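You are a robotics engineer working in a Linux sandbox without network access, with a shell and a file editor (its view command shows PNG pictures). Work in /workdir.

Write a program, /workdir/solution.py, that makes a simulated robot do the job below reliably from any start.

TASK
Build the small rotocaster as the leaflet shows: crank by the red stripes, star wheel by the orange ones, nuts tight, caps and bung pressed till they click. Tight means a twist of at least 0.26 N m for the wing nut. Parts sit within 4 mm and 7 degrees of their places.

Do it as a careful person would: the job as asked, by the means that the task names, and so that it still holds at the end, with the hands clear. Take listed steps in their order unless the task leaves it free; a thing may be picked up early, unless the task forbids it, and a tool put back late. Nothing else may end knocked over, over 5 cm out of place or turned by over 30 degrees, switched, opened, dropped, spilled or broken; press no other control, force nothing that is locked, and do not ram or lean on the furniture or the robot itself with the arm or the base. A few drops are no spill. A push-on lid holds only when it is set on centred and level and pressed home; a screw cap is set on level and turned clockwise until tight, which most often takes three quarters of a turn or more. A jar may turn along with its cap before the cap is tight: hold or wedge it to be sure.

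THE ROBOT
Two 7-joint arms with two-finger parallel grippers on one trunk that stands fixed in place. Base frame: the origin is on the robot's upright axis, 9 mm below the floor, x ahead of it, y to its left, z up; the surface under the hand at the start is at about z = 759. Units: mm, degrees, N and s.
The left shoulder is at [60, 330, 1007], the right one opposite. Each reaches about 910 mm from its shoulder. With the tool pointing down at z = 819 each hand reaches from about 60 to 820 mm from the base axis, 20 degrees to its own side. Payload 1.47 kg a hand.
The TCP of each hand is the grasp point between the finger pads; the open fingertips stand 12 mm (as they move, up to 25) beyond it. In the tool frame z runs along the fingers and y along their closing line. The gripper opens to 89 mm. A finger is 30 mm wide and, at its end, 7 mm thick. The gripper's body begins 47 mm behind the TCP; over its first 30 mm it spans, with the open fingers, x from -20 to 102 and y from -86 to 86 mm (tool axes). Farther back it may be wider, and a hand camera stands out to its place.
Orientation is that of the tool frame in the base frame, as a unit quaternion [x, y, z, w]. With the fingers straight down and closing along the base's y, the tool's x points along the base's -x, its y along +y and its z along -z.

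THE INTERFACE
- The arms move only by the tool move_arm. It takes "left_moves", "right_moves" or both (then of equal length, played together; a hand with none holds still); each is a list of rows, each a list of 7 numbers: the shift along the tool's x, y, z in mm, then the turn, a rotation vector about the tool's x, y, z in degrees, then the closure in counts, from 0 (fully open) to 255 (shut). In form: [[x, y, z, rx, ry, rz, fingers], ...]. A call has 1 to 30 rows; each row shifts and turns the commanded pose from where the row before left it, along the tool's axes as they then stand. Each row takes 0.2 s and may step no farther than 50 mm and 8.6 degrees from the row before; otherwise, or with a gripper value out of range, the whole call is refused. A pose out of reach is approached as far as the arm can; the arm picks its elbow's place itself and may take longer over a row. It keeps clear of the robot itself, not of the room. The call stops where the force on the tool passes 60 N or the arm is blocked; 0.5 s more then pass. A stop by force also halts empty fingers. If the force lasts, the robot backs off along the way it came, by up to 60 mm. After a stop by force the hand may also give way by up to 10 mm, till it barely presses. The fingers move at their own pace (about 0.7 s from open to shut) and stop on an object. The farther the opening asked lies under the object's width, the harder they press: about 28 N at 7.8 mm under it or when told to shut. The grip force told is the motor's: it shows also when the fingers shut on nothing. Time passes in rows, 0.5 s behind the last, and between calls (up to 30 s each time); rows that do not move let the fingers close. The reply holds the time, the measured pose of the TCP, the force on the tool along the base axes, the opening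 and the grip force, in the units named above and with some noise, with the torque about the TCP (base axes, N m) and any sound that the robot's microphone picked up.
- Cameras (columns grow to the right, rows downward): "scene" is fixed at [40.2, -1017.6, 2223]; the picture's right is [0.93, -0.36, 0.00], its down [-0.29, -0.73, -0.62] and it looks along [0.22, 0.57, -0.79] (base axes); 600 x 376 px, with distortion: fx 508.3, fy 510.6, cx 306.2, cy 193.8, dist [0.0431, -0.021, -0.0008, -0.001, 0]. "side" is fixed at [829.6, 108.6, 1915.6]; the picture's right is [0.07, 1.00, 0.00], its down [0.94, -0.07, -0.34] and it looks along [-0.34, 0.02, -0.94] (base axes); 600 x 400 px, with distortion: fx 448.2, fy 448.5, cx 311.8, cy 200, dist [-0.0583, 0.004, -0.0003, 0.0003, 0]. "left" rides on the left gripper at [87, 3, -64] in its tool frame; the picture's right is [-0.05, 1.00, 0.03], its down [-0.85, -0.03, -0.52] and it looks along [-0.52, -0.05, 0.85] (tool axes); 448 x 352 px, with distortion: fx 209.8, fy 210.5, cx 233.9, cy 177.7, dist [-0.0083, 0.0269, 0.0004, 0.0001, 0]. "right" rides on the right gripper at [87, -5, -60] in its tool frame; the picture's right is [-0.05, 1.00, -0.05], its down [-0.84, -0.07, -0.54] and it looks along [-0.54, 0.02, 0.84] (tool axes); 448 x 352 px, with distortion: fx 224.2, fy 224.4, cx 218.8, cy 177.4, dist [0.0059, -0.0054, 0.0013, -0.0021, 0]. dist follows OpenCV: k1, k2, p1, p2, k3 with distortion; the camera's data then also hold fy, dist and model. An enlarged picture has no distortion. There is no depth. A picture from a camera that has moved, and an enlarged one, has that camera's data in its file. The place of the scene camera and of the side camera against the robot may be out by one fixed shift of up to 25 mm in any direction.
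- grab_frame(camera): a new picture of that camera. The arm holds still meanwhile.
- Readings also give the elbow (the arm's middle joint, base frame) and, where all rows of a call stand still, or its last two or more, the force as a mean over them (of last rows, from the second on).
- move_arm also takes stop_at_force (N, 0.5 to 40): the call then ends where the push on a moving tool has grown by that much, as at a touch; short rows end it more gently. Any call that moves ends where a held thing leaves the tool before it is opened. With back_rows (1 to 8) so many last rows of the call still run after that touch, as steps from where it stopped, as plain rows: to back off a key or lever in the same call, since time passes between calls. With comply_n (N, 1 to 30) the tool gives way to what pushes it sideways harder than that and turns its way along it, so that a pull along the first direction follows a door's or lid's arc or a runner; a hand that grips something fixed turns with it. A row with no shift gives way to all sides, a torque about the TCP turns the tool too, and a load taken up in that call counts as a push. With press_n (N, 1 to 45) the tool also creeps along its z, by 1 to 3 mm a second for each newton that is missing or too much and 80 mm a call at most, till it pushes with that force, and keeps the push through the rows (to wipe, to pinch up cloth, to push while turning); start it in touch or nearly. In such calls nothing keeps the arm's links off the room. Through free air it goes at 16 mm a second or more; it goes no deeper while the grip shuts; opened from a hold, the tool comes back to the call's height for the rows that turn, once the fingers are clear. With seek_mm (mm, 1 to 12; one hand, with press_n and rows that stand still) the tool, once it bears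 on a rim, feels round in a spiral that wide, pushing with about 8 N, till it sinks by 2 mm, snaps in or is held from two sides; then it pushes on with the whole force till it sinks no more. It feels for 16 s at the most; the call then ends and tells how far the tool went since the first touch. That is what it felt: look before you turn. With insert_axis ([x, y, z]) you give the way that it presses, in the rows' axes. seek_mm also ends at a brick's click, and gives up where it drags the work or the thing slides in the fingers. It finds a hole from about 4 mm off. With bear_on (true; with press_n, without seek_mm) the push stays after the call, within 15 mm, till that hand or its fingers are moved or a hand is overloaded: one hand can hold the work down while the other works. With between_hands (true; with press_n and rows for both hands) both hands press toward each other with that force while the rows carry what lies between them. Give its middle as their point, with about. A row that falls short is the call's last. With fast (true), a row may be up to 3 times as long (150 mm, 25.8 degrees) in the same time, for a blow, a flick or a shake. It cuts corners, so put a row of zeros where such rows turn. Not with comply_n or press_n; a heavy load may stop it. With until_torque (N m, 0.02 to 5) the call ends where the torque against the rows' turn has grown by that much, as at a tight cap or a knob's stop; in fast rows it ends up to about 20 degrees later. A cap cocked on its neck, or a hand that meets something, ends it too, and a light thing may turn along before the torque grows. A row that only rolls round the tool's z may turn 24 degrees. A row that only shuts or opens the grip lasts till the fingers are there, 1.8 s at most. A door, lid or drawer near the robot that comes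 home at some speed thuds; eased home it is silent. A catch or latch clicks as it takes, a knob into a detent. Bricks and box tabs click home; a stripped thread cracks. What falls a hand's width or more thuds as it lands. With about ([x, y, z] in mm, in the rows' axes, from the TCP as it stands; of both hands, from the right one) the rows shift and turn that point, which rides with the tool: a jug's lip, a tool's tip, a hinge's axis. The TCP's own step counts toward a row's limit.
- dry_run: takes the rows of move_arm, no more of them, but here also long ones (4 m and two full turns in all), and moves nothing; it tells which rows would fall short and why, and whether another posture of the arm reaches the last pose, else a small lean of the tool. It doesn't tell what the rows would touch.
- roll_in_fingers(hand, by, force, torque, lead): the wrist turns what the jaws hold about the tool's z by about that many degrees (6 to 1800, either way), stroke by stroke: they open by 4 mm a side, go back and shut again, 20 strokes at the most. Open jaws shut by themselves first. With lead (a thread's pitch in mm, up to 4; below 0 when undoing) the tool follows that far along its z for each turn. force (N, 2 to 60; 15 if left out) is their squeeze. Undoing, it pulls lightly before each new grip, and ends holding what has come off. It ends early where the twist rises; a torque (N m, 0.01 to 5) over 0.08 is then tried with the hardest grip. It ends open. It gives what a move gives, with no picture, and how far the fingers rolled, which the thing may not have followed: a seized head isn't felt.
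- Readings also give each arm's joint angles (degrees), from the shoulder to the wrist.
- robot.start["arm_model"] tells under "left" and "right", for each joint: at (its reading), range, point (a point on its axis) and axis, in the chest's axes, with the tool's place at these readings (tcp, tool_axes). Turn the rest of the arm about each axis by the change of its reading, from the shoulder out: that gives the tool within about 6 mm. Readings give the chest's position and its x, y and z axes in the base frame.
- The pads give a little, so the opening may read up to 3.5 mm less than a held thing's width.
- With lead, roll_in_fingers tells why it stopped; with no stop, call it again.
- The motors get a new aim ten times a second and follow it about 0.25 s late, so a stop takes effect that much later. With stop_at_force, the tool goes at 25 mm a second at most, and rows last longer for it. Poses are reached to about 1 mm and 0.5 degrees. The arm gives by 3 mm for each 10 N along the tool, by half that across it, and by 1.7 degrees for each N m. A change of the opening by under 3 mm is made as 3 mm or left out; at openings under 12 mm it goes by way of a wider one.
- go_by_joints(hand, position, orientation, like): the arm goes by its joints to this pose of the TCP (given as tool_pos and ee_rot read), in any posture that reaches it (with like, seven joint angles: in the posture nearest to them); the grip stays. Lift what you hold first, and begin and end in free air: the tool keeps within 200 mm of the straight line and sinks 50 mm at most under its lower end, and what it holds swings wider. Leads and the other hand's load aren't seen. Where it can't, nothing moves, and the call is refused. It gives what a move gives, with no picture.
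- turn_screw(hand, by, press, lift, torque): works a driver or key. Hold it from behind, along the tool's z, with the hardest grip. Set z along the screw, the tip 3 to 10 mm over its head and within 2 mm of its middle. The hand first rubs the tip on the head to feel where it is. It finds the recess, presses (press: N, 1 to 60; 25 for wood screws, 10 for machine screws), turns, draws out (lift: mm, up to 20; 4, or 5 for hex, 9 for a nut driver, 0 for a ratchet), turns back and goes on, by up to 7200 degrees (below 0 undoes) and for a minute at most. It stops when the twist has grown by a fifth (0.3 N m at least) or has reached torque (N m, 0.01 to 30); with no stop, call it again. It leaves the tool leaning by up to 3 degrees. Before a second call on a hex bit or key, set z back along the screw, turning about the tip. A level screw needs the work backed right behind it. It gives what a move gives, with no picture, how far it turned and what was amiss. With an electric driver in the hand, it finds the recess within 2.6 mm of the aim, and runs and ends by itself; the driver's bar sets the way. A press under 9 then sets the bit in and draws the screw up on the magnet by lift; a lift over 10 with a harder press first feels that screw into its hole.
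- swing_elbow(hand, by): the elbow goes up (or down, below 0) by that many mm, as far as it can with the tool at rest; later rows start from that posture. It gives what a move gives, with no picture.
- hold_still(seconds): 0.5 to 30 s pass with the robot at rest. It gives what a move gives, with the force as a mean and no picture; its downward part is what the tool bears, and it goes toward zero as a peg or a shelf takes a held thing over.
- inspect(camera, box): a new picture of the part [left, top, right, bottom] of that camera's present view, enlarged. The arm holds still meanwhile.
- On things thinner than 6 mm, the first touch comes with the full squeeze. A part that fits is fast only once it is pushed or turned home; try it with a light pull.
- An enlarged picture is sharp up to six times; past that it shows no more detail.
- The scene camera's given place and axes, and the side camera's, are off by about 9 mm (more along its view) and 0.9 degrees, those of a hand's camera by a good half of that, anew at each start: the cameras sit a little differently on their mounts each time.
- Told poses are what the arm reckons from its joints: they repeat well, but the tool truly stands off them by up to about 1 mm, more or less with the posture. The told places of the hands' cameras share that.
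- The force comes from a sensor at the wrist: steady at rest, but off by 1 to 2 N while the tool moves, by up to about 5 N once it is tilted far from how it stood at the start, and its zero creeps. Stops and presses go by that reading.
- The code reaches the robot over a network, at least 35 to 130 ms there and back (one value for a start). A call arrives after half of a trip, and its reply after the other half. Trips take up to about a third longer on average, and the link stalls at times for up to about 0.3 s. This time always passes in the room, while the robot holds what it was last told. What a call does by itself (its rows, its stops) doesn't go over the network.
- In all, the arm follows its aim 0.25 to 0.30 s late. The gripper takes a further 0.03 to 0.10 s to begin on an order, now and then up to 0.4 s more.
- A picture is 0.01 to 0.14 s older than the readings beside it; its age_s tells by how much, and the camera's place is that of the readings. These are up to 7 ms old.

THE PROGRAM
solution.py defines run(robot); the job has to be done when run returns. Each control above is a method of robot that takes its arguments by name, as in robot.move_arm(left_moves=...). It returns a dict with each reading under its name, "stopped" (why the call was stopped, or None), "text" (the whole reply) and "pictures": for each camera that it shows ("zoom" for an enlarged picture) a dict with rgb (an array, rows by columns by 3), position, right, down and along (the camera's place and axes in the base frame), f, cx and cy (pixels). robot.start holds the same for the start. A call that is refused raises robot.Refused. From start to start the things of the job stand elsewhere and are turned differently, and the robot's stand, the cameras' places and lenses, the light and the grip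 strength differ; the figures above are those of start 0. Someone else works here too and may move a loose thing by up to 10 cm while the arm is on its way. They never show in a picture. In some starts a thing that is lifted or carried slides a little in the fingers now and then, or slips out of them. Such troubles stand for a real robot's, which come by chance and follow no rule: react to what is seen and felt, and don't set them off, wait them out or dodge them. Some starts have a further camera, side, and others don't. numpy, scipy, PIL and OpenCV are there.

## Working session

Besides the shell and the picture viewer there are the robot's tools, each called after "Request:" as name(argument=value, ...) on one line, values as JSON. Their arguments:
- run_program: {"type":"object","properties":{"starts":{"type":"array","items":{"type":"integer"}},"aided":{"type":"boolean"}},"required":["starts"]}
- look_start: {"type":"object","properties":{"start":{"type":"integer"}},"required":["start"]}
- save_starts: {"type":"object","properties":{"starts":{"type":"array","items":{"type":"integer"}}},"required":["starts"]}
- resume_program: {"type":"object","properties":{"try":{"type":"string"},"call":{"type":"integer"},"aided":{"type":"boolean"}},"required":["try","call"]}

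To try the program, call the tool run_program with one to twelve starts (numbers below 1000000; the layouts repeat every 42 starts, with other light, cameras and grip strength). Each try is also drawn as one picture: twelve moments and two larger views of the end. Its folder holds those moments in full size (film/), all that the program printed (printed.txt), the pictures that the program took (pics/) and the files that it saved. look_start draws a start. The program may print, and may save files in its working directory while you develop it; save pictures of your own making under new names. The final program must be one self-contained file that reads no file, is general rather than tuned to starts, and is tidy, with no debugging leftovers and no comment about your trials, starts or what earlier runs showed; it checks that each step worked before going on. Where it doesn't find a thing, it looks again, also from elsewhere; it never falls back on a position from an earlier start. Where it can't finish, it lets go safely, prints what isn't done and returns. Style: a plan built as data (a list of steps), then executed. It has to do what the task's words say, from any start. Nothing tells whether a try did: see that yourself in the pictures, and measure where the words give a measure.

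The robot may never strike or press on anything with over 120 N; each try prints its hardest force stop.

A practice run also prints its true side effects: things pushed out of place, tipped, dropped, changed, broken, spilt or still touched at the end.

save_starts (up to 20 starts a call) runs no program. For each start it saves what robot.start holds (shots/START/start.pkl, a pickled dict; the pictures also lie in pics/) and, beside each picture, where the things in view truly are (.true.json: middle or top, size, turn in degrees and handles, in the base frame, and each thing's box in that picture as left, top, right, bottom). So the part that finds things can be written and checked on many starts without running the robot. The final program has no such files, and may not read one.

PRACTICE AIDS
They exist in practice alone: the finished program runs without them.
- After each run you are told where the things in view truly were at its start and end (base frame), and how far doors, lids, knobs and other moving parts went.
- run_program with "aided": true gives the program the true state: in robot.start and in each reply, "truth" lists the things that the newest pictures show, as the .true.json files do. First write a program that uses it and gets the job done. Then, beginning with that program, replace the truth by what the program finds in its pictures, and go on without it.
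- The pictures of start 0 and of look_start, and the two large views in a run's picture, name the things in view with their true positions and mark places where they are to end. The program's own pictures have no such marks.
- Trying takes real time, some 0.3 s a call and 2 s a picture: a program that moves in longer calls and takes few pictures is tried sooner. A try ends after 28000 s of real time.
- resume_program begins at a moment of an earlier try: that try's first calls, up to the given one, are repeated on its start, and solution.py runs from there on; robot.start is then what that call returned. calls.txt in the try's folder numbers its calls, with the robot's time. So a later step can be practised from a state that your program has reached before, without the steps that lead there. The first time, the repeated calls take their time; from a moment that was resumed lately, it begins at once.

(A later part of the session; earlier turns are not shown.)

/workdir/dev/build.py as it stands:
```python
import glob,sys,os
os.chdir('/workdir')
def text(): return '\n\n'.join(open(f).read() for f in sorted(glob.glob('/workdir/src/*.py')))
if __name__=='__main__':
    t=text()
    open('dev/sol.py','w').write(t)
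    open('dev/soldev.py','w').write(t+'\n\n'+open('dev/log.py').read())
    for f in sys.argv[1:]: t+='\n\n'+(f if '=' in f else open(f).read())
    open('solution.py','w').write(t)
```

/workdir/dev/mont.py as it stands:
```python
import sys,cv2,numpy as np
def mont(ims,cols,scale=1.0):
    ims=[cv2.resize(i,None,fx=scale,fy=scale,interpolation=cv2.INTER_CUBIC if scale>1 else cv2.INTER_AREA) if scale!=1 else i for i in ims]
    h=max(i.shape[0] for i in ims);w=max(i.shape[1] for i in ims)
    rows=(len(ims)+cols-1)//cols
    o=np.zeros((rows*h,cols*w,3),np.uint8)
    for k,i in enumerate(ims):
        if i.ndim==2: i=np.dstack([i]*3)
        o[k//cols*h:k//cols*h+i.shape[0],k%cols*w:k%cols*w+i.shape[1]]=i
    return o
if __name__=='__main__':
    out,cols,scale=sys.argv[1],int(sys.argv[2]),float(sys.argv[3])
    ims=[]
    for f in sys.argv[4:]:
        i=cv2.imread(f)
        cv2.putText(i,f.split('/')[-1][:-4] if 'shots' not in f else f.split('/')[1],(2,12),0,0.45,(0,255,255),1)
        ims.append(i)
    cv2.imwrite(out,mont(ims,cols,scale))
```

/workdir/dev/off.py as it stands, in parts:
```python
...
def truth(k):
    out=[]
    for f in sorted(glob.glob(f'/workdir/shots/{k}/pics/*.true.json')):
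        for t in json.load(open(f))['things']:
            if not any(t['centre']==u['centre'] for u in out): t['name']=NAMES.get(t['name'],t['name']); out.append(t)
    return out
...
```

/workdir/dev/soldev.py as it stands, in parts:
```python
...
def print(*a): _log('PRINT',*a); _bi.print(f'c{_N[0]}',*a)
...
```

```bash
cd /workdir; cat src/h_handling.py src/hh_finishing.py
```

```text
# ---------------------------------------------------------------------------
# Taking, carrying and putting in
# ---------------------------------------------------------------------------

SEEN, CLEARLY_SEEN = 0.5, 0.7
OVERSHOOT = 8  # a part that goes this far beyond its place has missed it
LOOK_ALIKES = {"lower mould": "upper mould"}
# Where a part is tried, one after the other: mm along the line of sight and across it.
PECKS = [(0, 0), (0, 0), (1, 0), (-1, 0), (0, 0.9), (0, -0.9), (2, 0), (-2, 0), (1, 1), (-1, -1), (1, -1), (-1, 1)]


def sight(bench, arm, thing, spread, slack):
    """Fits a thing to a fresh close picture; returns its pose and how well the picture bears that out."""
    view = arm.look(np.vstack([thing.corners + offset for offset in slack * np.array([X, -X, Y, -Y])]), 1.1)
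    screens = bench.screens(thing)
    T = fit(thing.shape, thing.pose, [view], spread, screens, slack)
    score = support(thing.shape, T, [view], screens)
    for twin in bench.named(LOOK_ALIKES.get(thing.name)) if not thing.host else ():
        if support(twin.shape, T, [view], screens) > max(score, SEEN):
            T, twin.pose = twin.pose, T
            return T, CLEARLY_SEEN
    return T, max(score, 1.35 * merit(thing.shape, T, [view], screens))


def fit_in_hand(bench, arm, view, starts=()):
    """Finds how the load sits between the pads; False if it can't be made out.

    Where it no longer sits as it did, the starts, each a (slide down, swing) pair, are tried as well.
    """
    thing, tool, screens = arm.load, view.carrier, bench.screens(arm.load)
    pads = tool @ pose(Z * (tip_reach(arm.gap) - 6))
    thing.pose = tool @ arm.hold
    within, plain = inverse(pads) @ thing.pose, exposure(view, thing.shape, thing.pose, screens)

    def trial(slide, swing, spread, slack):
        T = nudged(pads, [0, 0, -slide, *tool[:3, 1] * swing]) @ within
        T = fit(thing.shape, T, [view], spread, screens, slack, tool[:3, :3], pads[:3, 3])
        moved, borne = twist_between(pads, T @ inverse(within)), support(thing.shape, T, [view], screens)
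        oddness = (0.03 * (max(moved[2], 0) + np.log1p(np.linalg.norm(moved[:3]))) + 0.003 * np.linalg.norm(moved[3:])
                   + 0.004 * slack + 0.3 * max(plain - exposure(view, thing.shape, T, screens), 0))
        accounted = explained(view, thing.shape, T, concealed(view, thing.shape, T, screens))
        return (borne ** 0.5 * accounted - oddness if borne > SEEN else -1), T

    trials = [trial(0, 0, [0.8, 0.5, 0.4, 0.2, 0.5, 0.2], 2)]
    for slide, swing in starts:
        if max(score for score, _ in trials) < (0.85 if slide < 10 and not swing else 0.7):
            trials.append(trial(slide, swing, [0.9 + slide / 8, 0.5, 2.5, 0.4, 4.5, 0.4], 6.5))
    score, T = max(trials, key=lambda entry: entry[0])
    if score > 0:
        thing.pose, arm.hold = T, inverse(tool) @ T
    return score > 0


def check_hold(bench, arm):
    corners = carry(arm.tool @ arm.hold, arm.load.shape.vertices)
    view = arm.look(np.vstack([corners, corners - 15 * Z]), 1.3)
    return fit_in_hand(bench, arm, view, itertools.product(range(0, 45, 5), (0, -12, 12, -25, 25)))


def opening(bench, T, width):
    """The widest useful gap with which the hand has room on its way down to T."""
    obstacles = bench.obstacles()
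    gaps = [min(width + extra, FULL_GAP) for extra in (20, 14, 9, 6)]
    return max(gaps, key=lambda gap: min(obstacles.clearance(shifted(T, Z * up), gap) for up in (0, 15, 35)) + 0.01 * gap)


def withdraw(bench, arm):
    arm.move(shifted(arm.aim, Z * 20), stride=8)
    arm.move(arm.within_reach(shifted(arm.aim, Z * 20)), bench.over(arm, arm.aim, 35))


def take(bench, thing, transfer):
    """Picks a thing up; False if it turns out to lie so that the transfer must be planned anew."""
    arm, grasp = transfer.arm, transfer.start @ inverse(transfer.hold)
    bench.venture = [grasp]
    arm.set_gap(transfer.width + 30)
    bench.travel(arm, bench.over(arm, grasp, 50))
    T, score = sight(bench, arm, thing, on_table(4), 7)
    if score < (SEEN if thing.examined else CLEARLY_SEEN):
        if score > 0.8 * SEEN and not thing.examined and examine(bench, thing) > CREDIBLE:
            return False
        thing.astray = True
        raise Trouble(f"the {thing.name} isn't where it was")
    moved = np.abs(carry(T, thing.shape.vertices) - thing.corners).max()
    grasp, thing.pose = T @ inverse(thing.pose) @ grasp, T
    if moved > 6 or bench.obstacles(thing).clearance(grasp, min(transfer.width + 6, FULL_GAP)) < 0.3:
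        return False
    arm.set_gap(opening(bench, grasp, transfer.width))
    fingertips = carry(grasp, box_corners(hand_boxes(transfer.width)[:2]))[:, 2].min()
    arm.settle(shifted(grasp, Z * (thing.corners[:, 2].max() + 8 - fingertips)), Z * 20, -Z)
    if arm.advance(-Z, arm.aim[2, 3] - grasp[2, 3], 5, 3):
        if arm.tool[2, 3] - grasp[2, 3] > 2.5:
            raise Trouble(f"the fingers met something on their way round the {thing.name}")
        arm.move(shifted(arm.aim, Z * (1 + tip_reach(transfer.width) - tip_reach(arm.gap))))
    arm.grip(0)
    if not max(transfer.width - 4.5, 1.5) < arm.gap < transfer.width + 2:
        arm.grip(opening(bench, arm.tool, max(arm.gap, transfer.width)))
        raise Trouble(f"the fingers missed the {thing.name}")
    arm.hold = shifted(transfer.hold, carry(inverse(arm.tool), grasp[:3, 3]) * [1, 0, 1])
    arm.load, arm.held_gap = thing, arm.gap
    arm.move(shifted(arm.aim, Z * 30), stride=10)
    bench.venture = [transfer.goal @ inverse(transfer.hold)]
    return True


def let_go(bench, arm):
    thing, arm.load = arm.load, None
    thing.pose, thing.examined = arm.tool @ arm.hold, False
    arm.grip(opening(bench, arm.tool, arm.gap + 1))
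    withdraw(bench, arm)


def set_down(bench, arm, T):
    """Sets the load down on the table, in the pose T or below it."""
    thing = arm.load
    bench.travel(arm, bench.over(arm, T @ inverse(arm.hold), 25, SLIDE))
    sure = check_hold(bench, arm)
    poised = shifted(T @ inverse(arm.hold), Z * 6)
    arm.move(bench.over(arm, poised, 15))
    arm.advance(-Z, arm.aim[2, 3] - poised[2, 3], 3)
    arm.advance(-Z, HOP + 12, 2.5, 1.2)
    let_go(bench, arm)
    thing.pose = shifted(T, (thing.pose - T)[:3, 3] * [1, 1, 0])
    thing.pose[2, 3] += bench.table - thing.corners[:, 2].min()
    thing.astray = not sure


def put_aside(bench, arm):
    """Sets the load down at a free spot, however it sits in the hand."""
    thing, kind, seat = arm.load, KINDS[arm.load.name], inverse(arm.hold)
    planner, spots = Planner(bench, thing), free_spots(bench, thing)
    for hop, up in itertools.product((HOP, 3 * HOP), kind.ups + kind.odd_ups):
        poses = [shifted(U, Z * hop) for T in lying(thing, spots, up) for U in alike(thing, T)]
        cost, T = planner.best_end(arm, np.reshape(poses, (-1, 4, 4)), seat, seat, arm.gap, 0 * Z, MOST_COST)
        if cost < np.inf:
            return set_down(bench, arm, T)
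    raise Trouble(f"there is no room to set the {thing.name} down")


def arrival_for(bench, step):
    back = bench.placed[step.host].pose[:3, :3] @ step.way * [-1, -1, 0] * (step.depth + 8) * (step.way[2] == 0)
    return Arrival(back, step.part == "wing nut")


def fetch(bench, step):
    """Gets the step's part into a hand, gripped so that it can be put in; returns that transfer."""
    for _ in range(8):
        goal, route, thing = bench.placed[step.host].pose @ bench.sized(step.at), [], None
        planners = [Planner(bench, part) for part in bench.named(step.part) if not part.host]
        for legs, good_enough in ((1, 0), (2, 30), (3, 1000)):
            for planner in planners if route_cost(route) > good_enough else ():
                better = planner.route([goal], arrival_for(bench, step), legs, route_cost(route))
                route, thing = (better, planner.thing) if better else (route, thing)
        if not route:
            for planner in planners:
                planner.thing.astray = True
            raise Trouble(f"no {step.part} lies so that it can be taken")
        if take(bench, thing, route[0]):
            if len(route) == 1:
                return route[0]
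            set_down(bench, route[0].arm, route[0].goal)
    raise Trouble(f"no good grip on the {step.part} was found")


def find_host(bench, arm, host):
    T, score = sight(bench, arm, host, on_table(3, 1), 8)
    if score < 0.8 * SEEN:
        bench.doubted = True
        raise Trouble(f"the {host.name} isn't where it was")
    bench.shift(host, T)


def host_in(bench, view, host, place):
    """The host's pose as the view shows it, truest near this place within it."""
    tilt = np.clip(12 / host.shape.radius, 0.05, 0.3)
    return fit(host.shape, host.pose, [view], [1, 1, 0.5, tilt, tilt, 0.3], bench.screens(host), 3,
               pivot=(host.pose @ place)[:3, 3])


def line_up(bench, arm, step, place, starts):
    """Looks at the load and its host together; returns the tool pose that puts the one in its place."""
    host, skin = bench.placed[step.host], arm.load.shape.skin
    ahead = carry(place, skin) @ step.way
    leading = skin[ahead > ahead.max() - 28]
    mouth = carry(host.pose @ shifted(place, -step.way * step.depth), leading)
    around = mouth.mean(0) + 25 * np.vstack([np.eye(3), -np.eye(3)])
    view = arm.look(np.vstack([carry(arm.tool @ arm.hold, leading), mouth, around]), 1.5)
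    if not fit_in_hand(bench, arm, view, starts) and starts:
        raise Trouble(f"the {arm.load.name} has shifted in the fingers")
    return host_in(bench, view, host, place) @ place @ inverse(arm.hold)


def feel_in(arm, home, way, force):
    """Eases the load along `way` toward the tool pose `home`; returns how far short of that it ends."""
    def short():
        return (home - arm.tool)[:3, 3] @ way

    before = np.inf
    for _ in range(8):
        touched = arm.advance(way, max(short(), -1) + 3, 3, 1.5)
        before = min(before, short())
        if touched or way[2] > -0.5:
            arm.press(way, force)
            if before - short() < 0.6 or short() < 0.5:
                break
        elif short() < -OVERSHOOT:
            break
        arm.ease(way)
    return short()


def insert(bench, step, transfer):
    """Brings the load into its place, and keeps hold of it."""
    arm, host, thing = transfer.arm, bench.placed[step.host], transfer.arm.load
    place, depth, finish = inverse(host.pose) @ transfer.goal, step.depth * bench.scale, FINISHES[step.finish]

    def poised():
        return host.pose @ shifted(place, -step.way * (depth + 5)) @ inverse(arm.hold)

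    bench.travel(arm, bench.over(arm, poised(), 25, SLIDE))
    if not check_hold(bench, arm):
        raise Trouble(f"the {thing.name} can't be made out in the hand")
    find_host(bench, arm, host)
    way, home = host.pose[:3, :3] @ step.way, host.pose @ place @ inverse(arm.hold)
    if arm.posture(poised()) is None or bench.obstacles(thing).clearance(shifted(home, Z), arm.gap) < 0.1:
        raise Trouble(f"the {thing.name} has shifted too far in the fingers")
    arm.move(bench.over(arm, poised(), 15))
    arm.move(shifted(poised(), Z * (arm.aim - poised())[2, 3]))
    if arm.advance(-Z, (arm.aim - poised())[2, 3], 4):
        raise Trouble(f"the {thing.name} met something on its way down")
    arm.heard = ""
    arm.tare()
    for along, across in PECKS:
        home = line_up(bench, arm, step, place, [(0, 0), (5, 0)])
        aside = unit(np.cross(way, thing.middle - (arm.tool @ arm.mount)[:3, 3]))
        home = shifted(home, along * np.cross(aside, way) + across * aside)
        arm.settle(shifted(home, -way * (depth + 3)), arm.hold[:3, 3], way)
        short = feel_in(arm, home, way, finish.nudge)
        if short < -OVERSHOOT:
            break
        arm.ease(way)
        if short < finish.proud:
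            miss = twist_between(line_up(bench, arm, step, place, []) @ arm.hold, thing.pose)
            if -miss[:3] @ way < finish.proud + 1.5:
                thing.host, thing.place, bench.placed[step.label] = host, place, thing
                return
        arm.move(shifted(arm.aim, -way * (depth + 5 - min(short, depth))), stride=4)
    bench.doubted = True
    raise Trouble(f"the {thing.name} won't go in")
# ---------------------------------------------------------------------------
# Making parts fast, and checking them
# ---------------------------------------------------------------------------

TIGHT = 0.26  # N m
PITCH, STUD_END = 1.0, 9  # the studs' thread, and how far they stand over the batten
JUST_CLEAR = 1.2  # how far over the batten a nut is run down to
WINGS_FREE = 50  # the opening at which the fingers pass round a nut's wings


def offset_from_place(thing, host_pose):
    """How a thing is shifted and turned off its place, in the host's axes; a round one's place turns with it."""
    within = inverse(host_pose) @ thing.pose
    if thing.name in ("wing nut", "bung", "peg"):
        thing.place = pose(thing.place[:3, 3], turn(Z * heading(within[:3, 0])))
    return min((twist_between(thing.place, T) for T in alike(thing, within)), key=np.linalg.norm)


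def check(bench, step, proud=0):
    """Looks whether the part sits in its place, or at most `proud` mm short of it, and notes where it is."""
    thing, host = bench.placed[step.label], bench.placed[step.host]

    def measure(host_pose):
        shift, tilt = offset_from_place(thing, host_pose).reshape(2, 3)
        excused = step.way * np.clip(shift @ step.way, -proud, 0)
        return excused, shift - excused, np.linalg.norm(tilt)

    view, screens = bench.active.look(thing.corners, 1.8), bench.screens(thing)
    spread = np.repeat([1.5, min(80 / thing.shape.radius, 2)], 3)
    excused = measure(host.pose)[0]
    starts = host.pose @ shifted(thing.place, excused), thing.pose
    fits = [fit(thing.shape, T, [view], spread, screens, 5) for T in starts]
    borne = [support(thing.shape, T, [view], screens) for T in fits]
    thing.pose = fits[int(borne[1] > borne[0] + 0.15)]
    excused, shift, tilt = measure(host_in(bench, view, host, thing.place))
    if max(borne) < SEEN or np.linalg.norm(shift) > 4 or tilt > 5:
        seen = examine(bench, thing) > CREDIBLE
        excused, shift, tilt = measure(host.pose)
        if not seen or np.linalg.norm(shift) > 5 or tilt > 6.5:
            thing.host, thing.astray = None, not seen
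            del bench.placed[step.label]
            raise Trouble(f"the {thing.name} doesn't sit in its place")
    play = np.array(step.play)
    thing.pose = host.pose @ shifted(thing.place, excused + np.clip(shift, -play, play))


def release(bench, step, proud=0):
    if bench.active.load:
        let_go(bench, bench.active)
        check(bench, step, proud)


def press_home(bench, step):
    """Presses on the part with the shut fingers till it clicks."""
    clicked = bench.active.load and "snap" in bench.active.heard
    release(bench, step, 0 if clicked else FINISHES[step.finish].proud)
    if clicked:
        return
    thing = bench.placed[step.label]
    top, poses = carry(thing.pose, Z * thing.shape.vertices[:, 2].max()), []
    for yaw, lean, axis in itertools.product(range(0, 360, 90), (0, -10, 10, -20, 20), (X, Y)):
        R = tool_axes(heading(thing.pose[:3, 0]) + yaw) @ turn(axis * lean)
        tip = [*-np.sign(R[2, :2].round(2)) * (14, 6), tip_reach(0)]
        poses.append(pose(top - R @ tip, R))
    arm, T = easiest(bench, poses, 0, thing)
    arm.set_gap(0)
    bench.travel(arm, bench.over(arm, T, 20))
    arm.grip(0)
    arm.settle(shifted(T, Z * 8), Z * 20, -Z)
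    arm.tare()
    arm.heard = ""
    arm.advance(-Z, 13, 4, 1.5)
    for force, rock in [(12, 0), (20, 0), (28, 0), (36, 0), (45, 0), (45, 1.5), (45, 3)]:
        if "snap" not in arm.heard:
            arm.press(-Z, force, [shifted(arm.yielded(-Z), rock * aside) for aside in (X, Y, -X, -Y, 0 * Z)])
    arm.ease(-Z)
    arm.move(shifted(arm.aim, Z * 15), stride=5)
    arm.set_gap(60)
    withdraw(bench, arm)
    check(bench, step)
    if "snap" not in arm.heard:
        bench.placed.pop(step.label).host = None
        raise Trouble(f"the {thing.name} didn't click")


def nut_height(nut):
    """How far the nut stands above the batten."""
    return (nut.pose - nut.host.pose @ nut.place)[2, 3]


def at_wings(bench, nut, yaw):
    """The tool's pose for holding the nut's wings, turned about as the yaw says."""
    wings = heading(nut.pose[:3, 0])
    return pose(nut.pose[:3, 3] + Z * (13 * bench.scale + tip_reach(3)), tool_axes(yaw + wrap(2 * (wings - yaw)) / 2))


def shut_on_wings(arm):
    arm.tare()
    arm.grip(0)
    if not 1.5 < arm.gap < 5.5:
        raise Trouble("the fingers missed the nut's wings")


def open_from_wings(arm):
    arm.move(arm.tool, stride=3)
    arm.grip(WINGS_FREE)


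@contextlib.contextmanager
def holding_nut(bench, step):
    """Has a hand hold the step's nut on its stud, and let go of it afterward."""
    arm, nut = bench.active, bench.placed[step.label]
    if not arm.load:
        arm, T = easiest(bench, [at_wings(bench, nut, yaw) for yaw in (0, 180)], WINGS_FREE, nut)
        arm.set_gap(WINGS_FREE)
        bench.travel(arm, bench.over(arm, T, 35))
        find_host(bench, arm, nut.host)
        check(bench, step, STUD_END)
        T = at_wings(bench, nut, heading(T[:3, 0]))
        arm.settle(shifted(T, Z * 12), Z * 25, -Z)
        if arm.advance(-Z, 12, 5):
            raise Trouble("the fingers met something on their way round the nut")
    try:
        if not arm.load:
            shut_on_wings(arm)
        arm.load = None
        yield nut
    finally:
        open_from_wings(arm)
    withdraw(bench, arm)
    check(bench, step, STUD_END)


def twist(bench, nut, by, pace, **options):
    """Turns the nut clockwise, leaning on it lightly, stroke by stroke; True if that was stopped."""
    arm, sense = bench.active, np.sign(by)
    while by * sense > 2:
        room = arm.room_to_roll(sense)
        if room < min(abs(by), 15):
            open_from_wings(arm)
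            T = at_wings(bench, nut, heading(arm.tool[:3, 0]))
            arm.move(*[shifted(T, Z) @ pose(R=turn(-Z * sense * back)) for back in (0, 90, 180)])
            arm.move(T @ pose(R=turn(Z * 180)))
            shut_on_wings(arm)
            room += 180
        stroke, centre = min(abs(by), room, 28 * pace), nut.pose[:3, 3]
        turns = np.linspace(0, sense * stroke, int(np.ceil(stroke / pace)) + 1)[1:]
        stopped = arm.press(-Z, 4, [pose(centre, turn(-Z * a)) @ shifted(arm.aim, -centre) for a in turns], 2, **options)
        sunk = sense * (room - arm.room_to_roll(sense)) * PITCH / 360
        nut.pose, by = pose(centre - Z * sunk, turn(Z * heading(arm.tool[:3, 0]))), by - turns[-1]
        if stopped:
            return True
    return False


def screw_down(bench, step, torque=-np.inf, back_off=0):
    """Runs the nut down till it is just clear of the batten, and then on till it resists with this torque."""
    with holding_nut(bench, step) as nut:
        arm, gently = bench.active, True
        for _ in range(3):
            if nut_height(nut) > JUST_CLEAR + 1:
                twist(bench, nut, 360 * (nut_height(nut) - JUST_CLEAR) / PITCH, 8, until_torque=0.25)
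        if nut_height(nut) > JUST_CLEAR + 2.5:
            raise Trouble("the nut doesn't run down its stud")
        for count in itertools.count():
            if arm.twist >= torque:
                break
            if count > 90 or nut_height(nut) < -3:
                raise Trouble("the nut doesn't get tight")
            stopped = twist(bench, nut, 4.5, 1.2) if gently else twist(bench, nut, 36, 3, until_torque=0.15)
            gently = stopped or arm.twist > 0.08
        twist(bench, nut, -back_off, 8)


# How a part is made fast, how hard it is nudged into its place before, and how proud of that it may stand then.
# One nut alone tips the batten: so the first is only run down, and the second backed off from its first touch,
# before they are tightened in turn.
Finish = collections.namedtuple("Finish", "action nudge proud")
FINISHES = {"set": Finish(release, 7, 2), "push": Finish(release, 7, 2.5),
            "click": Finish(press_home, 6, 3.8), "plug": Finish(press_home, 8, 8),
            "run down": Finish(screw_down, 4, 8),
            "touch down": Finish(functools.partial(screw_down, torque=0.45 * TIGHT, back_off=80), 4, 8),
            "tighten": Finish(functools.partial(screw_down, torque=1.5 * TIGHT), 4, 8)}
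```

```bash
cd /workdir; cat src/i_plan.py; cat dev/pl.py; cat dev/off.py
```

```text
# ---------------------------------------------------------------------------
# The build, in the leaflet's order
# ---------------------------------------------------------------------------

# A part goes to the pose `at` within its host. It goes in along `way` (in the host's axes), and first
# meets the host `depth` mm short of its place. `finish` tells how it is made fast, and `play` how far
# it is free to shift in its place along the host's axes.
Step = collections.namedtuple("Step", "label part host at depth finish play way", defaults=("set", (0.5, 0.5, 0), -Z))
ACROSS = turn(Z * 90)
ALONG_X, ALONG_Y, LOOSE = (3, 0.5, 0), (0.5, 3, 0), (1.5, 1.5, 0)
ATTEMPTS = 7


def make_plan(upright_cap, frame_cap):
    first_nut = Step("first wing nut", "wing nut", "inner frame", pose((50.2, 0, 59.6)), 9, "run down", LOOSE)
    second_nut = Step("second wing nut", "wing nut", "inner frame", pose((-50.2, 0, 59.6)), 9, "touch down", LOOSE)
    return [
        Step("peg", "peg", "board", pose((22, 0, 7)), 14),
        Step("orange-side rest", "rest", "board", pose((0, -68.1, 9)), 12),
        Step("plain-side rest", "rest", "board", pose((0, 68.1, 9)), 12),
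        Step("red-side upright", "upright", "board", pose((130.1, 0, 9), ACROSS), 34),
        Step("plain-side upright", "upright", "board", pose((-130.1, 0, 9), ACROSS), 34),
        Step("outer frame", "outer frame", "board", pose((0, 0, 127.8)), 12, "set", ALONG_X),
        Step("inner frame", "inner frame", "outer frame", pose(), 12, "set", ALONG_Y),
        Step("red-side upright's cap", upright_cap, "red-side upright", pose((0, 0, 134.5)), 7.5, "click", ALONG_Y),
        Step("plain-side upright's cap", upright_cap, "plain-side upright", pose((0, 0, 134.5)), 7.5, "click", ALONG_Y),
        Step("orange-side frame cap", frame_cap, "outer frame", pose((0, -78.1, 14.8)), 8, "click", ALONG_Y),
        Step("plain-side frame cap", frame_cap, "outer frame", pose((0, 78.1, 14.8)), 8, "click", ALONG_Y),
        Step("crank", "crank", "outer frame", pose((143, 0, 18)), 18, "push", ALONG_X, -X),
        Step("star wheel", "star wheel", "inner frame", pose((0, -98, 18)), 18, "push", ALONG_Y, Y),
        Step("lower mould", "lower mould", "inner frame", pose((0, 0, 6)), 8),
        Step("upper mould", "upper mould", "lower mould", pose((0, 0, 21.8)), 6),
        Step("batten", "batten", "inner frame", pose((0, 0, 49.6)), 19),
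        first_nut,
        second_nut,
        first_nut._replace(finish="tighten"),
        second_nut._replace(finish="tighten"),
        first_nut._replace(finish="tighten"),
        Step("bung", "bung", "upper mould", pose((0, 0, 21.8)), 16, "plug"),
    ]


def recover(bench):
    """After trouble, brings the working hand into free air, empty."""
    arm = bench.active
    if arm:
        withdraw(bench, arm)
        if arm.load:
            put_aside(bench, arm)


def catch_up(bench, step):
    """Finds again whatever is no longer where it was."""
    if bench.doubted:
        find_build(bench)
        bench.doubted = False
    for thing in [thing for thing in bench.things if thing.astray]:
        bench.things.remove(thing)
        bench.letdowns.append(thing.pose[:3, 3])
        search(bench, thing.name, near=thing.middle)
    if step.label not in bench.placed and all(part.host for part in bench.named(step.part)):
        search(bench, step.part)


def carry_out(bench, step):
    """Does one step, trying afresh after trouble; True if it is done."""
    for attempt in range(ATTEMPTS):
        try:
            if attempt:
                recover(bench)
            catch_up(bench, step)
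            if step.label not in bench.placed:
                insert(bench, step, fetch(bench, step))
            FINISHES[step.finish].action(bench, step)
            return True
        except Trouble as trouble:
            print(f"{step.label}: {trouble}")
            bench.mishaps, bench.venture = bench.mishaps + bench.venture, []
    return False


def run(robot):
    bench, undone = Bench(robot), None
    try:
        survey(bench)
        undone = make_plan(*read_leaflet(bench))
        while undone and carry_out(bench, undone[0]):
            del undone[0]
    except Trouble as trouble:
        print(trouble)
    for _ in range(3):
        with contextlib.suppress(Trouble):
            if bench.active:
                recover(bench)
                bench.park(bench.active)
    if undone is None:
        print("Not done: nothing is built.")
    else:
        print("Not done: " + ", ".join(step.label for step in undone) if undone else "The rotocaster is built.")
from off import *
import sol
def plan(b,label,verbose=True):
    step=[s for s in make_plan(*b.caps) if s.label==label][0]; t=time.time()
    goal, route, thing = b.placed[step.host].pose @ b.sized(step.at), [], None
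    planners = [Planner(b, part) for part in b.named(step.part) if not part.host]
    for legs, good_enough in ((1, 0), (2, 30), (3, 1000)):
        for planner in planners if route_cost(route) > good_enough else ():
            better = planner.route([goal], arrival_for(b, step), legs, route_cost(route))
            route, thing = (better, planner.thing) if better else (route, thing)
    print(label,'goal',goal[:3,3].round(),[p.thing.middle[:2].round() for p in planners],round(time.time()-t,1),*[f"{p.arm.side[0]}{p.cost:.0f}{[int(round(angle((T@inverse(p.hold))[:3,2],-Z))) for T in(p.start,p.goal)]}{p.goal[:2,3].round()}" for p in route])
    return planners
if __name__=='__main__':
  for r,k,l in[(26,6,"red-side upright's cap"),(26,6,"plain-side upright's cap"),(26,10,"plain-side upright's cap"),(26,8,"plain-side frame cap")]:
    b,V=load(r,k,l); P=plan(b,l); print('  spots',[s[:2] for s in free_spots(b,P[0].thing)])
import sys; sys.path.insert(0,'/workdir/dev')
from soldev import *
import soldev as sd
from builtins import print
sd._log=lambda *a:None
import sol
for _n in ("sight","fit_in_hand","host_in","examine","candidates"): globals()[_n]=getattr(sol,_n)
from mont import mont
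import pickle,json,glob,time
np.set_printoptions(precision=2,suppress=True,linewidth=170)
NAMES={'caster base board':'board','frame rest':'rest','striker peg':'peg','lower mould half':'lower mould','upper mould half':'upper mould','clamp batten':'batten','black bearing cap':'black cap','blue bearing cap':'blue cap'}
def mkview(d):
    v=View.__new__(View); K=d['K']
    View.__init__(v,dict(f=K[0,0],fy=K[1,1],cx=K[0,2]+.5,cy=K[1,2]+.5,rgb=d['rgb']),d['carrier'],d['mount'])
    v.hand=v.side=d['side']; v.name=d.get('name'); v.screens=[(Arm.fingers(NS(gap=d.get('gap',88.8))),v.carrier)]
    return v
def truth(k):
    out=[]
    for f in sorted(glob.glob(f'/workdir/shots/{k}/pics/*.true.json')):
        for t in json.load(open(f))['things']:
            if not any(t['centre']==u['centre'] for u in out): t['name']=NAMES.get(t['name'],t['name']); out.append(t)
    return out
def overlay(v,items,k=1,screens=None):
    im=cv2.resize(v.rgb.clip(0,255).astype(np.uint8)[...,::-1],None,fx=k,fy=k,interpolation=cv2.INTER_CUBIC)
    for sh,T in items:
        i,px,n,o=visible_edges(v,sh,T,[x for x in items if x[1] is not T] if screens is None else screens)
        for p,oo in zip((px+.5)*k-.5,o): im[int(round(p[1])),int(round(p[0]))]=(0,255,0) if oo else (255,255,0)
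    return im[::-1,::-1].copy()
def views(k,run='008'):
    D,s,z=pickle.load(open(f'/workdir/runs/{run}_start{k}/cal.pkl','rb')); V=[]
    for d in D:
        v=mkview(d); v.mount=d['cal']; v.hand=v.side; V.append(v)
    return V,s,z
from types import SimpleNamespace as NS
def fakebench(k): return Bench(NS(start=pickle.load(open(f'/workdir/shots/{k}/start.pkl','rb'))))
def compare(b,k):
    tr=truth(k); o=[]
    for t in b.things:
        e=min([np.linalg.norm((t.middle-u['centre'])[:2]) for u in tr if u['name']==t.name],default=-1)
        o.append(f"{t.name[:7]}:{getattr(t,'score',0):.2f}/{e:.0f}".replace('0.','.').replace('/-1',''))
    print(k,round(b.scale,3),round(b.table,1),missing(b),' '.join(o))
def load(run,k,which=-1):
    r=f'/workdir/runs/{run:03d}_start{k}'; D,S=pickle.load(open(r+'/data.pkl','rb')); f=Bench(NS(start=pickle.load(open(r+'/start.pkl','rb'))))
    s=[s for s in S if s['label']==which][0] if isinstance(which,str) else S[which] if which<30 else [s for s in S if s['call']==which][-1]
    b=sd._thaw(s,f)
    class L(list):
        def __getitem__(self,i):
            if isinstance(i,slice): return [self[j] for j in range(len(D))[i]]
            v=mkview(D[i]); v.arm=b.arms[v.side=='right']; v.mount=v.arm.mount; v.gap=D[i]['gap']; v.d=D[i]; return v
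    return b,L(D)
```

```bash
cd /workdir; cat dev/log.py; cat dev/lg.sh; cat dev/ed.py; ls runs | tail -15; df -h /workdir | tail -1; free -g; nproc
```

```text
import pickle,time as _t,traceback as _tb,os as _os,re as _re,builtins as _bi
_T0=_t.time(); _V=[]; _S=[]; _N=[0]
def _log(*a):
    with open('log.txt','a') as f: _bi.print(f'[{_t.time()-_T0:.0f}s c{_N[0]} p{len(_V)}]',*[round(float(x),2) if isinstance(x,(float,np.floating)) else x for x in a],file=f)
def print(*a): _log('PRINT',*a); _bi.print(f'c{_N[0]}',*a)
np.set_printoptions(precision=2,suppress=True,linewidth=200)
class _Robot:
    def __init__(s,r,start): s.r=r; s.start=start; s.Refused=r.Refused
    def __getattr__(s,n):
        def f(**k):
            if _os.path.exists('/workdir/STOP') or _t.time()-_T0>_LIMIT: raise RuntimeError('stopped')
            try: o=getattr(s.r,n)(**k)
            except s.Refused as e: _log(' REFUSED',n,str(e)[:200]); raise
            _N[0]+=1
            with open('texts.txt','a') as g: _bi.print(_N[0],n,{a:b for a,b in k.items() if 'moves' not in a},'\n',o['text'],file=g)
            if n in('grab_frame','inspect'): return o
            side=k.get('hand') or ('left' if 'left_moves' in k else 'right')
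            known=('left_','right_','chest','clock','text','pictures','stopped','left joints','right joints','truth','hardest','stops so')
            extra={a:str(v)[:170] for a,v in o.items() if not a.startswith(known)}
            opt={a:b for a,b in k.items() if 'moves' not in a and a not in('hand','insert_axis','position','like','orientation','about')}
            if o.get('stopped') or extra or 'press_n' in opt or 'until_torque' in opt or n!='move_arm':
                _log('  ',n[:4],side[0],opt,'->',(o.get('stopped') or '')[:110],extra or '',np.array(o[side+'_tool_pos']),'F',np.array(o[side+'_contact_force']),'M',np.array(o[side+'_moment']),'g',o[side+'_finger_gap'])
            return o
        return f
_pic=Arm.picture
def _picture(self,window=None):
    v=_pic(self,window); v.number=len(_V)
    _V.append(dict(name='wide' if window is None else 'zoom',side=self.side,K=v.K,rgb=v.rgb.round().clip(0,255).astype(np.uint8),carrier=v.carrier,mount=self.told_mount,cal=self.mount,gap=self.gap,things=[(t.name,t.pose) for t in _B[0].things],hold=self.hold if self.load else None,fits=[]))
    return v
Arm.picture=_picture
def _note(tag,thing,T,U,view):
    d=_V[view.number]; d['fits'].append((thing.name,T,U)); p=carry(T,thing.shape.middle); R=view.carrier[:3,:3]
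    _log('   '+tag,thing.name,((carry(U@inverse(T),p)-p)@R).round(1),(rotvec(U@inverse(T))@R).round(1),'sup',support(thing.shape,U,[view],_B[0].screens(thing)))
def _wrap(name):
    def deco(g):
        f=globals()[name]; globals()[name]=lambda *a,**k: g(f,*a,**k)
    return deco
_look=Arm.look; _L=[None]
def _look2(self,*a): _L[0]=_look(self,*a); return _L[0]
Arm.look=_look2
@_wrap('sight')
def _(f,b,arm,t,*a):
    r=f(b,arm,t,*a); _note('sight',t,t.pose,r[0],_L[0]); return r
@_wrap('fit_in_hand')
def _(f,b,arm,v,*a):
    T=v.carrier@arm.hold
    try: return f(b,arm,v,*a)
    finally: _note('hand',arm.load,T,v.carrier@arm.hold,v)
@_wrap('host_in')
def _(f,b,v,host,place):
    U=f(b,v,host,place); _note('host',host,host.pose,U,v); return U
@_wrap('feel_in')
def _(f,*a):
    r=f(*a); _log('  SHORT',r); return r
@_wrap('twist')
def _(f,b,nut,by,pace,**k):
    r=f(b,nut,by,pace,**k); a=b.active; _log(' TWIST',by,pace,k,r,'h',nut_height(nut),'yaw',heading(a.tool[:3,0]),a.twist,a.gap); return r
@_wrap('take')
def _(f,b,t,p):
    _log(' take',t.name,p.arm.side,p.cost,[int(round(angle((T@inverse(p.hold))[:3,2],-Z))) for T in(p.start,p.goal)],'w',p.width,t.middle.round()); return f(b,t,p)
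@_wrap('set_down')
def _(f,b,arm,T): _log(' set_down',T[:3,3].round()); return f(b,arm,T)
@_wrap('examine')
def _(f,b,t):
    T=t.pose; r=f(b,t); _log(' examine',t.name,r,t.middle.round(1),t.pose[2,:3])
    for d in _V[-3:]: d['fits'].append((t.name,T,t.pose))
    return r
@_wrap('candidates')
def _(f,b,n,v,th):
    r=f(b,n,v,th)
    if th or _S: _log(' cand',n,th,*[(round(float(s),2),T[:3,3].round().astype(int).tolist()) for s,T in r[:4]])
    return r
@_wrap('check')
def _(f,b,step,*a):
    t=b.placed[step.label]; T=t.pose; n=len(_V)
    r=f(b,step,*a); rel=inverse(t.host.pose)@t.pose; _V[n]['fits'].append((t.name,T,t.pose))
    _log('  CHECK',_M[0].round(1))
_M=[0]
@_wrap('offset_from_place')
def _(f,*a): _M[0]=f(*a); return _M[0]
@_wrap('carry_out')
def _(f,b,step):
    i=_CO[0]; _CO[0]+=1
    if RESUME and i<_AT[0]: return True
    if step.label==UNTIL: raise RuntimeError('until')
    _AT[0]=i; _state(b,step.label); return f(b,step)
@_wrap('insert')
def _(f,b,step,p):
    f(b,step,p); _state(b)
@_wrap('recover')
def _(f,b):
    f(b); _state(b)
@_wrap('survey')
def _(f,b):
    if not RESUME: f(b); _log('surveyed',b.scale,b.table,missing(b))
@_wrap('read_leaflet')
def _(f,b):
    if not RESUME:
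        b.caps=f(b); _log('leaflet',b.caps)
        leaf=b.named('leaflet')[0]; v=b.active.look(leaf.corners[:8],1.05); _V[-1]['name']='leaflet'
    return b.caps
@_wrap('blue_spread')
def _(f,*a):
    r=f(*a); _log(' blue',r); return r
_B=[None]; _AT=[0]; _CO=[0]
class _P(pickle.Pickler):
    def persistent_id(s,o):
        if isinstance(o,_Robot): return 'robot'
        if isinstance(o,Shape): return 'shape'
        if isinstance(o,View): return 'view'
        if isinstance(o,type) and o.__name__ in('Bench','Arm','Thing'): return o.__name__
class _U(pickle.Unpickler):
    def persistent_load(s,i): return globals().get(i) if i[0].isupper() else None
def _state(b,label=''):
    import io,zlib; f=io.BytesIO(); sh,b.shapes=b.shapes,{}; _P(f).dump(b); b.shapes=sh
    _S.append(dict(label=label,step=_AT[0],bench=zlib.compress(f.getvalue(),1),scale=b.scale,table=b.table,call=_N[0],pic=len(_V)))
    _log('== STATE',label) if label else _log('  (state)')
def _thaw(s,fresh):
    import io,zlib; b=_U(io.BytesIO(zlib.decompress(s['bench']))).load()
    b.__dict__={**fresh.__dict__,**b.__dict__}
    for t in b.things:
        t.shape=b.shape(t.name); t.__dict__={**Thing(t.name,t.shape,t.pose).__dict__,**t.__dict__}
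    for a,o in zip(b.arms,fresh.arms): a.robot,a.lens=o.robot,o.lens; a.__dict__={**o.__dict__,**a.__dict__}
    return b
_run=run; _init=Bench.__init__
def _init2(self,robot):
    _init(self,robot); _B[0]=self
    if RESUME:
        s=[s for s in pickle.load(open(f'/workdir/runs/{RESUME[0]}/states.pkl','rb')) if s['call']==RESUME[1]][-1]
        self.__dict__=_thaw(s,self).__dict__; _N[0]=s['call']; _AT[0]=s['step']
Bench.__init__=_init2
RESUME=UNTIL=None; _LIMIT=3000
def run(robot):
    start=pickle.load(open(f'/workdir/runs/{RESUME[0]}/start.pkl','rb')) if RESUME else robot.start
    pickle.dump(dict(start),open('start.pkl','wb'))
    try: _run(_Robot(robot,start))
    except Exception: _log(_tb.format_exc()); print(_tb.format_exc()[-120:])
    finally:
        _state(_B[0],'end'); pickle.dump((_V,_S),open('data.pkl','wb')); pickle.dump(_S,open('states.pkl','wb')); print('real',round(_t.time()-_T0),'cpu',round(_t.process_time()),'pics',len(_V))
#!/bin/bash
# lg.sh run from to   (labels, or call numbers)
f=/workdir/runs/$1/log.txt
if [[ $2 =~ ^[0-9]+$ ]]; then awk -v a=$2 -v b=${3:-99999} '{c=substr($2,2)+0; if(c>=a&&c<=b)print}' $f; else awk "/STATE $2/,/STATE ${3:-zzz}/" $f; fi | sed -E "s/stop_at_force/saf/; s/stopped in row ([0-9]+) \((left|right) hand\): the force on the tool changed[^[{]*/TOUCH /; s/ +/ /g; s/'//g; s/\[ /[/g; s/ \]/]/g; s/^\[[0-9]+s /[/; s/move //; s/ -> / /; s/(go_b .).*/\1/; s/press_n: ([0-9]+)[.0-9]*/p\1/; s/([ [-])0\./\1./g" | cut -c1-200
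def sub(p,*pairs):
    p='/workdir/src/'+p; s=open(p).read()
    for a,b in zip(pairs[::2],pairs[1::2]):
        if isinstance(a,tuple): i=s.index(a[0]); j=s.index(a[1],i) if a[1] else len(s); s=s[:i]+b+s[j:]
        else: assert a in s,a; s=s.replace(a,b)
    open(p,'w').write(s)
021_start0
022_start0
023_start0
024_start1
024_start3
025_start2
025_start3
025_start5
025_start6
026_start10
026_start3
026_start6
026_start7
026_start8
026_start9
/dev/vda        252G  4.8G   77G   6% /
               total        used        free      shared  buff/cache   available
Mem:               3           0           3           0           0           3
Swap:              0           0           0
2
```

```bash
cd /workdir; python3 dev/build.py dev/log.py "_LIMIT=12000"; cd dev; python3 pl.py
```

```text
red-side upright's cap goal [319. 104. 901.] [array([ 549., -323.]), array([ 493., -248.])] 14.9
  spots [array([ 290., -120.]), array([ 350., -135.]), array([550., 195.]), array([ 530., -325.])]
plain-side upright's cap goal [536. -58. 901.] [array([1012., -670.])] 14.3
  spots [array([ 285., -115.]), array([ 345., -130.]), array([550., 195.]), array([ 520., -265.])]
plain-side upright's cap goal [396.  14. 879.] [array([  584., -1011.])] 13.3
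  spots [array([ 360., -160.]), array([ 345., -100.]), array([450., 265.]), array([ 400., -515.])]
plain-side frame cap goal [654. -48. 892.] [array([ 510., -361.])] 6.7 r4[0, 0][ 338. -158.] r25[60, 30][ 345. -165.] r2[0, 0][654. -48.]
  spots [array([ 345., -165.]), array([ 335., -225.]), array([490., 200.]), array([ 375., -620.])]
```

```bash
cd /workdir/dev; cat plan_all.py; python3 -c "
from off import *
for t in truth(6): print({k:v for k,v in t.items() if k!='box'})
" | cut -c1-220; grep -n "def attitudes" -A14 sol.py; grep -n "def paint" -A6 sol.py
```

```text
from off import *
def truthbench(k):
    b=fakebench(k); tr=truth(k); bt=tr[0]; b.scale=bt['size'][0]/340; b.table=bt['foot_top_z'][0]
    for t in tr:
        sh=b.shape(t['name']); R=turn(Z*t['yaw'])@turn(X*90*(t['tilt']>45)); T=pose(np.array(t['centre'])-R@sh.middle,R)
        if t['name']=='board': T[2,3]=b.table
        elif t['foot_top_z'][0]<b.table+3: T[2,3]+=b.table-carry(T,sh.vertices)[:,2].min()
        b.add(t['name'],T)
    b.placed['board']=b.things[0]; u=sorted(b.named('upright'),key=lambda t:t.middle[1]); d=unit(u[1].middle-u[0].middle)
    r=b.add('rack',pose([*(u[0].middle-30*b.scale*d)[:2],b.table],turn(Z*heading(d)))); b.add('bung',r.pose@b.sized(IN_RACK[2][1]))
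    P=cell_points(0); b.bare=np.float32((P[...,0]>230)&(P[...,0]<1000)&(abs(P[...,1])<720))
    b.add('leaflet',pose([max(750,carry(b.things[0].pose,b.things[0].shape.vertices)[:,0].max()+40),b.things[0].middle[1]+60,b.table]))
    return b
if __name__=='__main__':
  for k in map(int,sys.argv[1:]):
    b=truthbench(k); o=[]; t0=time.time()
    for s in PLAN:
        host=b.placed[s.host]; goal=host.pose@b.sized(s.at); way=host.pose[:3,:3]@s.way; back=-way*(s.depth+10)*(abs(way[2])<.5)
        c=[t for t in b.named(s.part) if not t.host]
        if s.finish=='screw':
            o.append('N%.0f'%min(np.linalg.norm((goal[:3,3]-a.shoulder)[:2]) for a in b.arms)+'!'*all(a.posture(pose(goal[:3,3]+Z*70,tool_axes(0))) is None for a in b.arms))
        if not c: b.placed[s.label]=b.add(s.part,goal); b.placed[s.label].host=host; continue
        t1=time.time()
        for legs in (2,3):
            P=[(Planner(b,t).route([goal],back,legs),t) for t in c]; r,t=min(P,key=lambda x:route_cost(x[0]) )
            if r: break
        d=lambda p:f"{p.arm.side[0]}{p.cost:.0f}({ln(p,p.start)},{ln(p,p.goal)})".replace('(0,0)','')
        ln=lambda p,T:round(angle((T@inverse(p.hold))[:3,2],-Z))
        if not r or route_cost(r)>7: o.append(f"{s.part[:3]}:"+('>'.join(map(d,r)) or 'NONE')+f'[{time.time()-t1:.0f}s]')
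        t.pose,t.host=goal,host; b.placed[s.label]=t
    print(k,round(time.time()-t0),' '.join(o),flush=True)
{'name': 'board', 'centre': [427.0, 23.0, 774.0], 'size': [355.0, 230.0, 45.0], 'yaw': 143.0, 'tilt': 0, 'foot_top_z': [751.0, 796.0]}
{'name': 'upright', 'centre': [657.0, -279.0, 834.0], 'size': [63.0, 16.0, 148.0], 'yaw': 170.0, 'tilt': 0, 'foot_top_z': [760.0, 908.0]}
{'name': 'rest', 'centre': [407.0, 639.0, 813.0], 'size': [84.0, 38.0, 124.0], 'yaw': -172.0, 'tilt': 0, 'foot_top_z': [751.0, 875.0]}
{'name': 'upright', 'centre': [646.0, -341.0, 834.0], 'size': [63.0, 16.0, 148.0], 'yaw': 168.0, 'tilt': 0, 'foot_top_z': [760.0, 908.0]}
{'name': 'rest', 'centre': [335.0, 516.0, 813.0], 'size': [84.0, 38.0, 124.0], 'yaw': -43.0, 'tilt': 0, 'foot_top_z': [751.0, 875.0]}
{'name': 'peg', 'centre': [360.0, -455.0, 776.0], 'size': [15.0, 14.0, 49.0], 'yaw': -124.0, 'tilt': 0, 'foot_top_z': [751.0, 801.0]}
{'name': 'outer frame', 'centre': [703.0, 408.0, 766.0], 'size': [317.0, 178.0, 29.0], 'yaw': -13.0, 'tilt': 0, 'foot_top_z': [751.0, 781.0]}
{'name': 'inner frame', 'centre': [359.0, 357.0, 787.0], 'size': [157.0, 206.0, 72.0], 'yaw': 78.0, 'tilt': 0, 'foot_top_z': [751.0, 824.0]}
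{'name': 'star wheel', 'centre': [635.0, -404.0, 793.0], 'size': [45.0, 15.0, 45.0], 'yaw': 80.0, 'tilt': 0, 'foot_top_z': [770.0, 815.0]}
{'name': 'crank', 'centre': [281.0, -580.0, 761.0], 'size': [56.0, 74.0, 19.0], 'yaw': 119.0, 'tilt': 0, 'foot_top_z': [751.0, 770.0]}
{'name': 'lower mould', 'centre': [726.0, -545.0, 766.0], 'size': [73.0, 56.0, 28.0], 'yaw': -138.0, 'tilt': 0, 'foot_top_z': [751.0, 780.0]}
{'name': 'upper mould', 'centre': [478.0, -562.0, 763.0], 'size': [73.0, 56.0, 23.0], 'yaw': -50.0, 'tilt': 0, 'foot_top_z': [751.0, 774.0]}
{'name': 'batten', 'centre': [326.0, -212.0, 757.0], 'size': [134.0, 33.0, 10.0], 'yaw': -170.0, 'tilt': 0, 'foot_top_z': [751.0, 762.0]}
{'name': 'black cap', 'centre': [492.0, -248.0, 759.0], 'size': [41.0, 15.0, 21.0], 'yaw': -176.0, 'tilt': 90, 'foot_top_z': [751.0, 766.0]}
{'name': 'black cap', 'centre': [549.0, -324.0, 759.0], 'size': [41.0, 15.0, 21.0], 'yaw': -98.0, 'tilt': 90, 'foot_top_z': [751.0, 766.0]}
{'name': 'blue cap', 'centre': [444.0, -348.0, 759.0], 'size': [41.0, 15.0, 21.0], 'yaw': -166.0, 'tilt': 90, 'foot_top_z': [751.0, 766.0]}
686:def attitudes(up, symmetry, step):
687-    """The distinct ways, `step` degrees apart, in which a thing can lie with this axis up."""
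688-    level = turn(X * 180) if up[2] < -0.99 else turn(unit(np.cross(up, Z)) * angle(up, Z))
689-    folds = sum(angle(R @ up, up) < 1 for R in symmetry)
690-    return [turn(Z * yaw) @ level for yaw in np.arange(0, 360 / folds if folds < 12 else 1, step)]
691-
692-
693-def explained(view, shape, T, hidden):
694-    """The share of the contrast within the shape's outline that its own edges account for."""
695-    pixels = visible_edges(view, shape, T)[1]
696-    rows, columns = np.nonzero(covered(view, [(shape, T)]) & ~hidden)
697-    if not len(rows) or not len(pixels):
698-        return 0.0
699-    near = 1.5 + shape.spacing / 2 / view.grain(carry(T, shape.middle))
700-    distances = cKDTree(pixels).query(np.c_[columns, rows], distance_upper_bound=near)[0]
604:def paint(canvas, pixels, value):
605-    cv2.fillConvexPoly(canvas, hull(pixels), value, shift=3)
606-
607-
608-def covered(view, screens):
609-    """The pixels that show any of the screens."""
610-    canvas = np.zeros(view.size[::-1], np.uint8)
```

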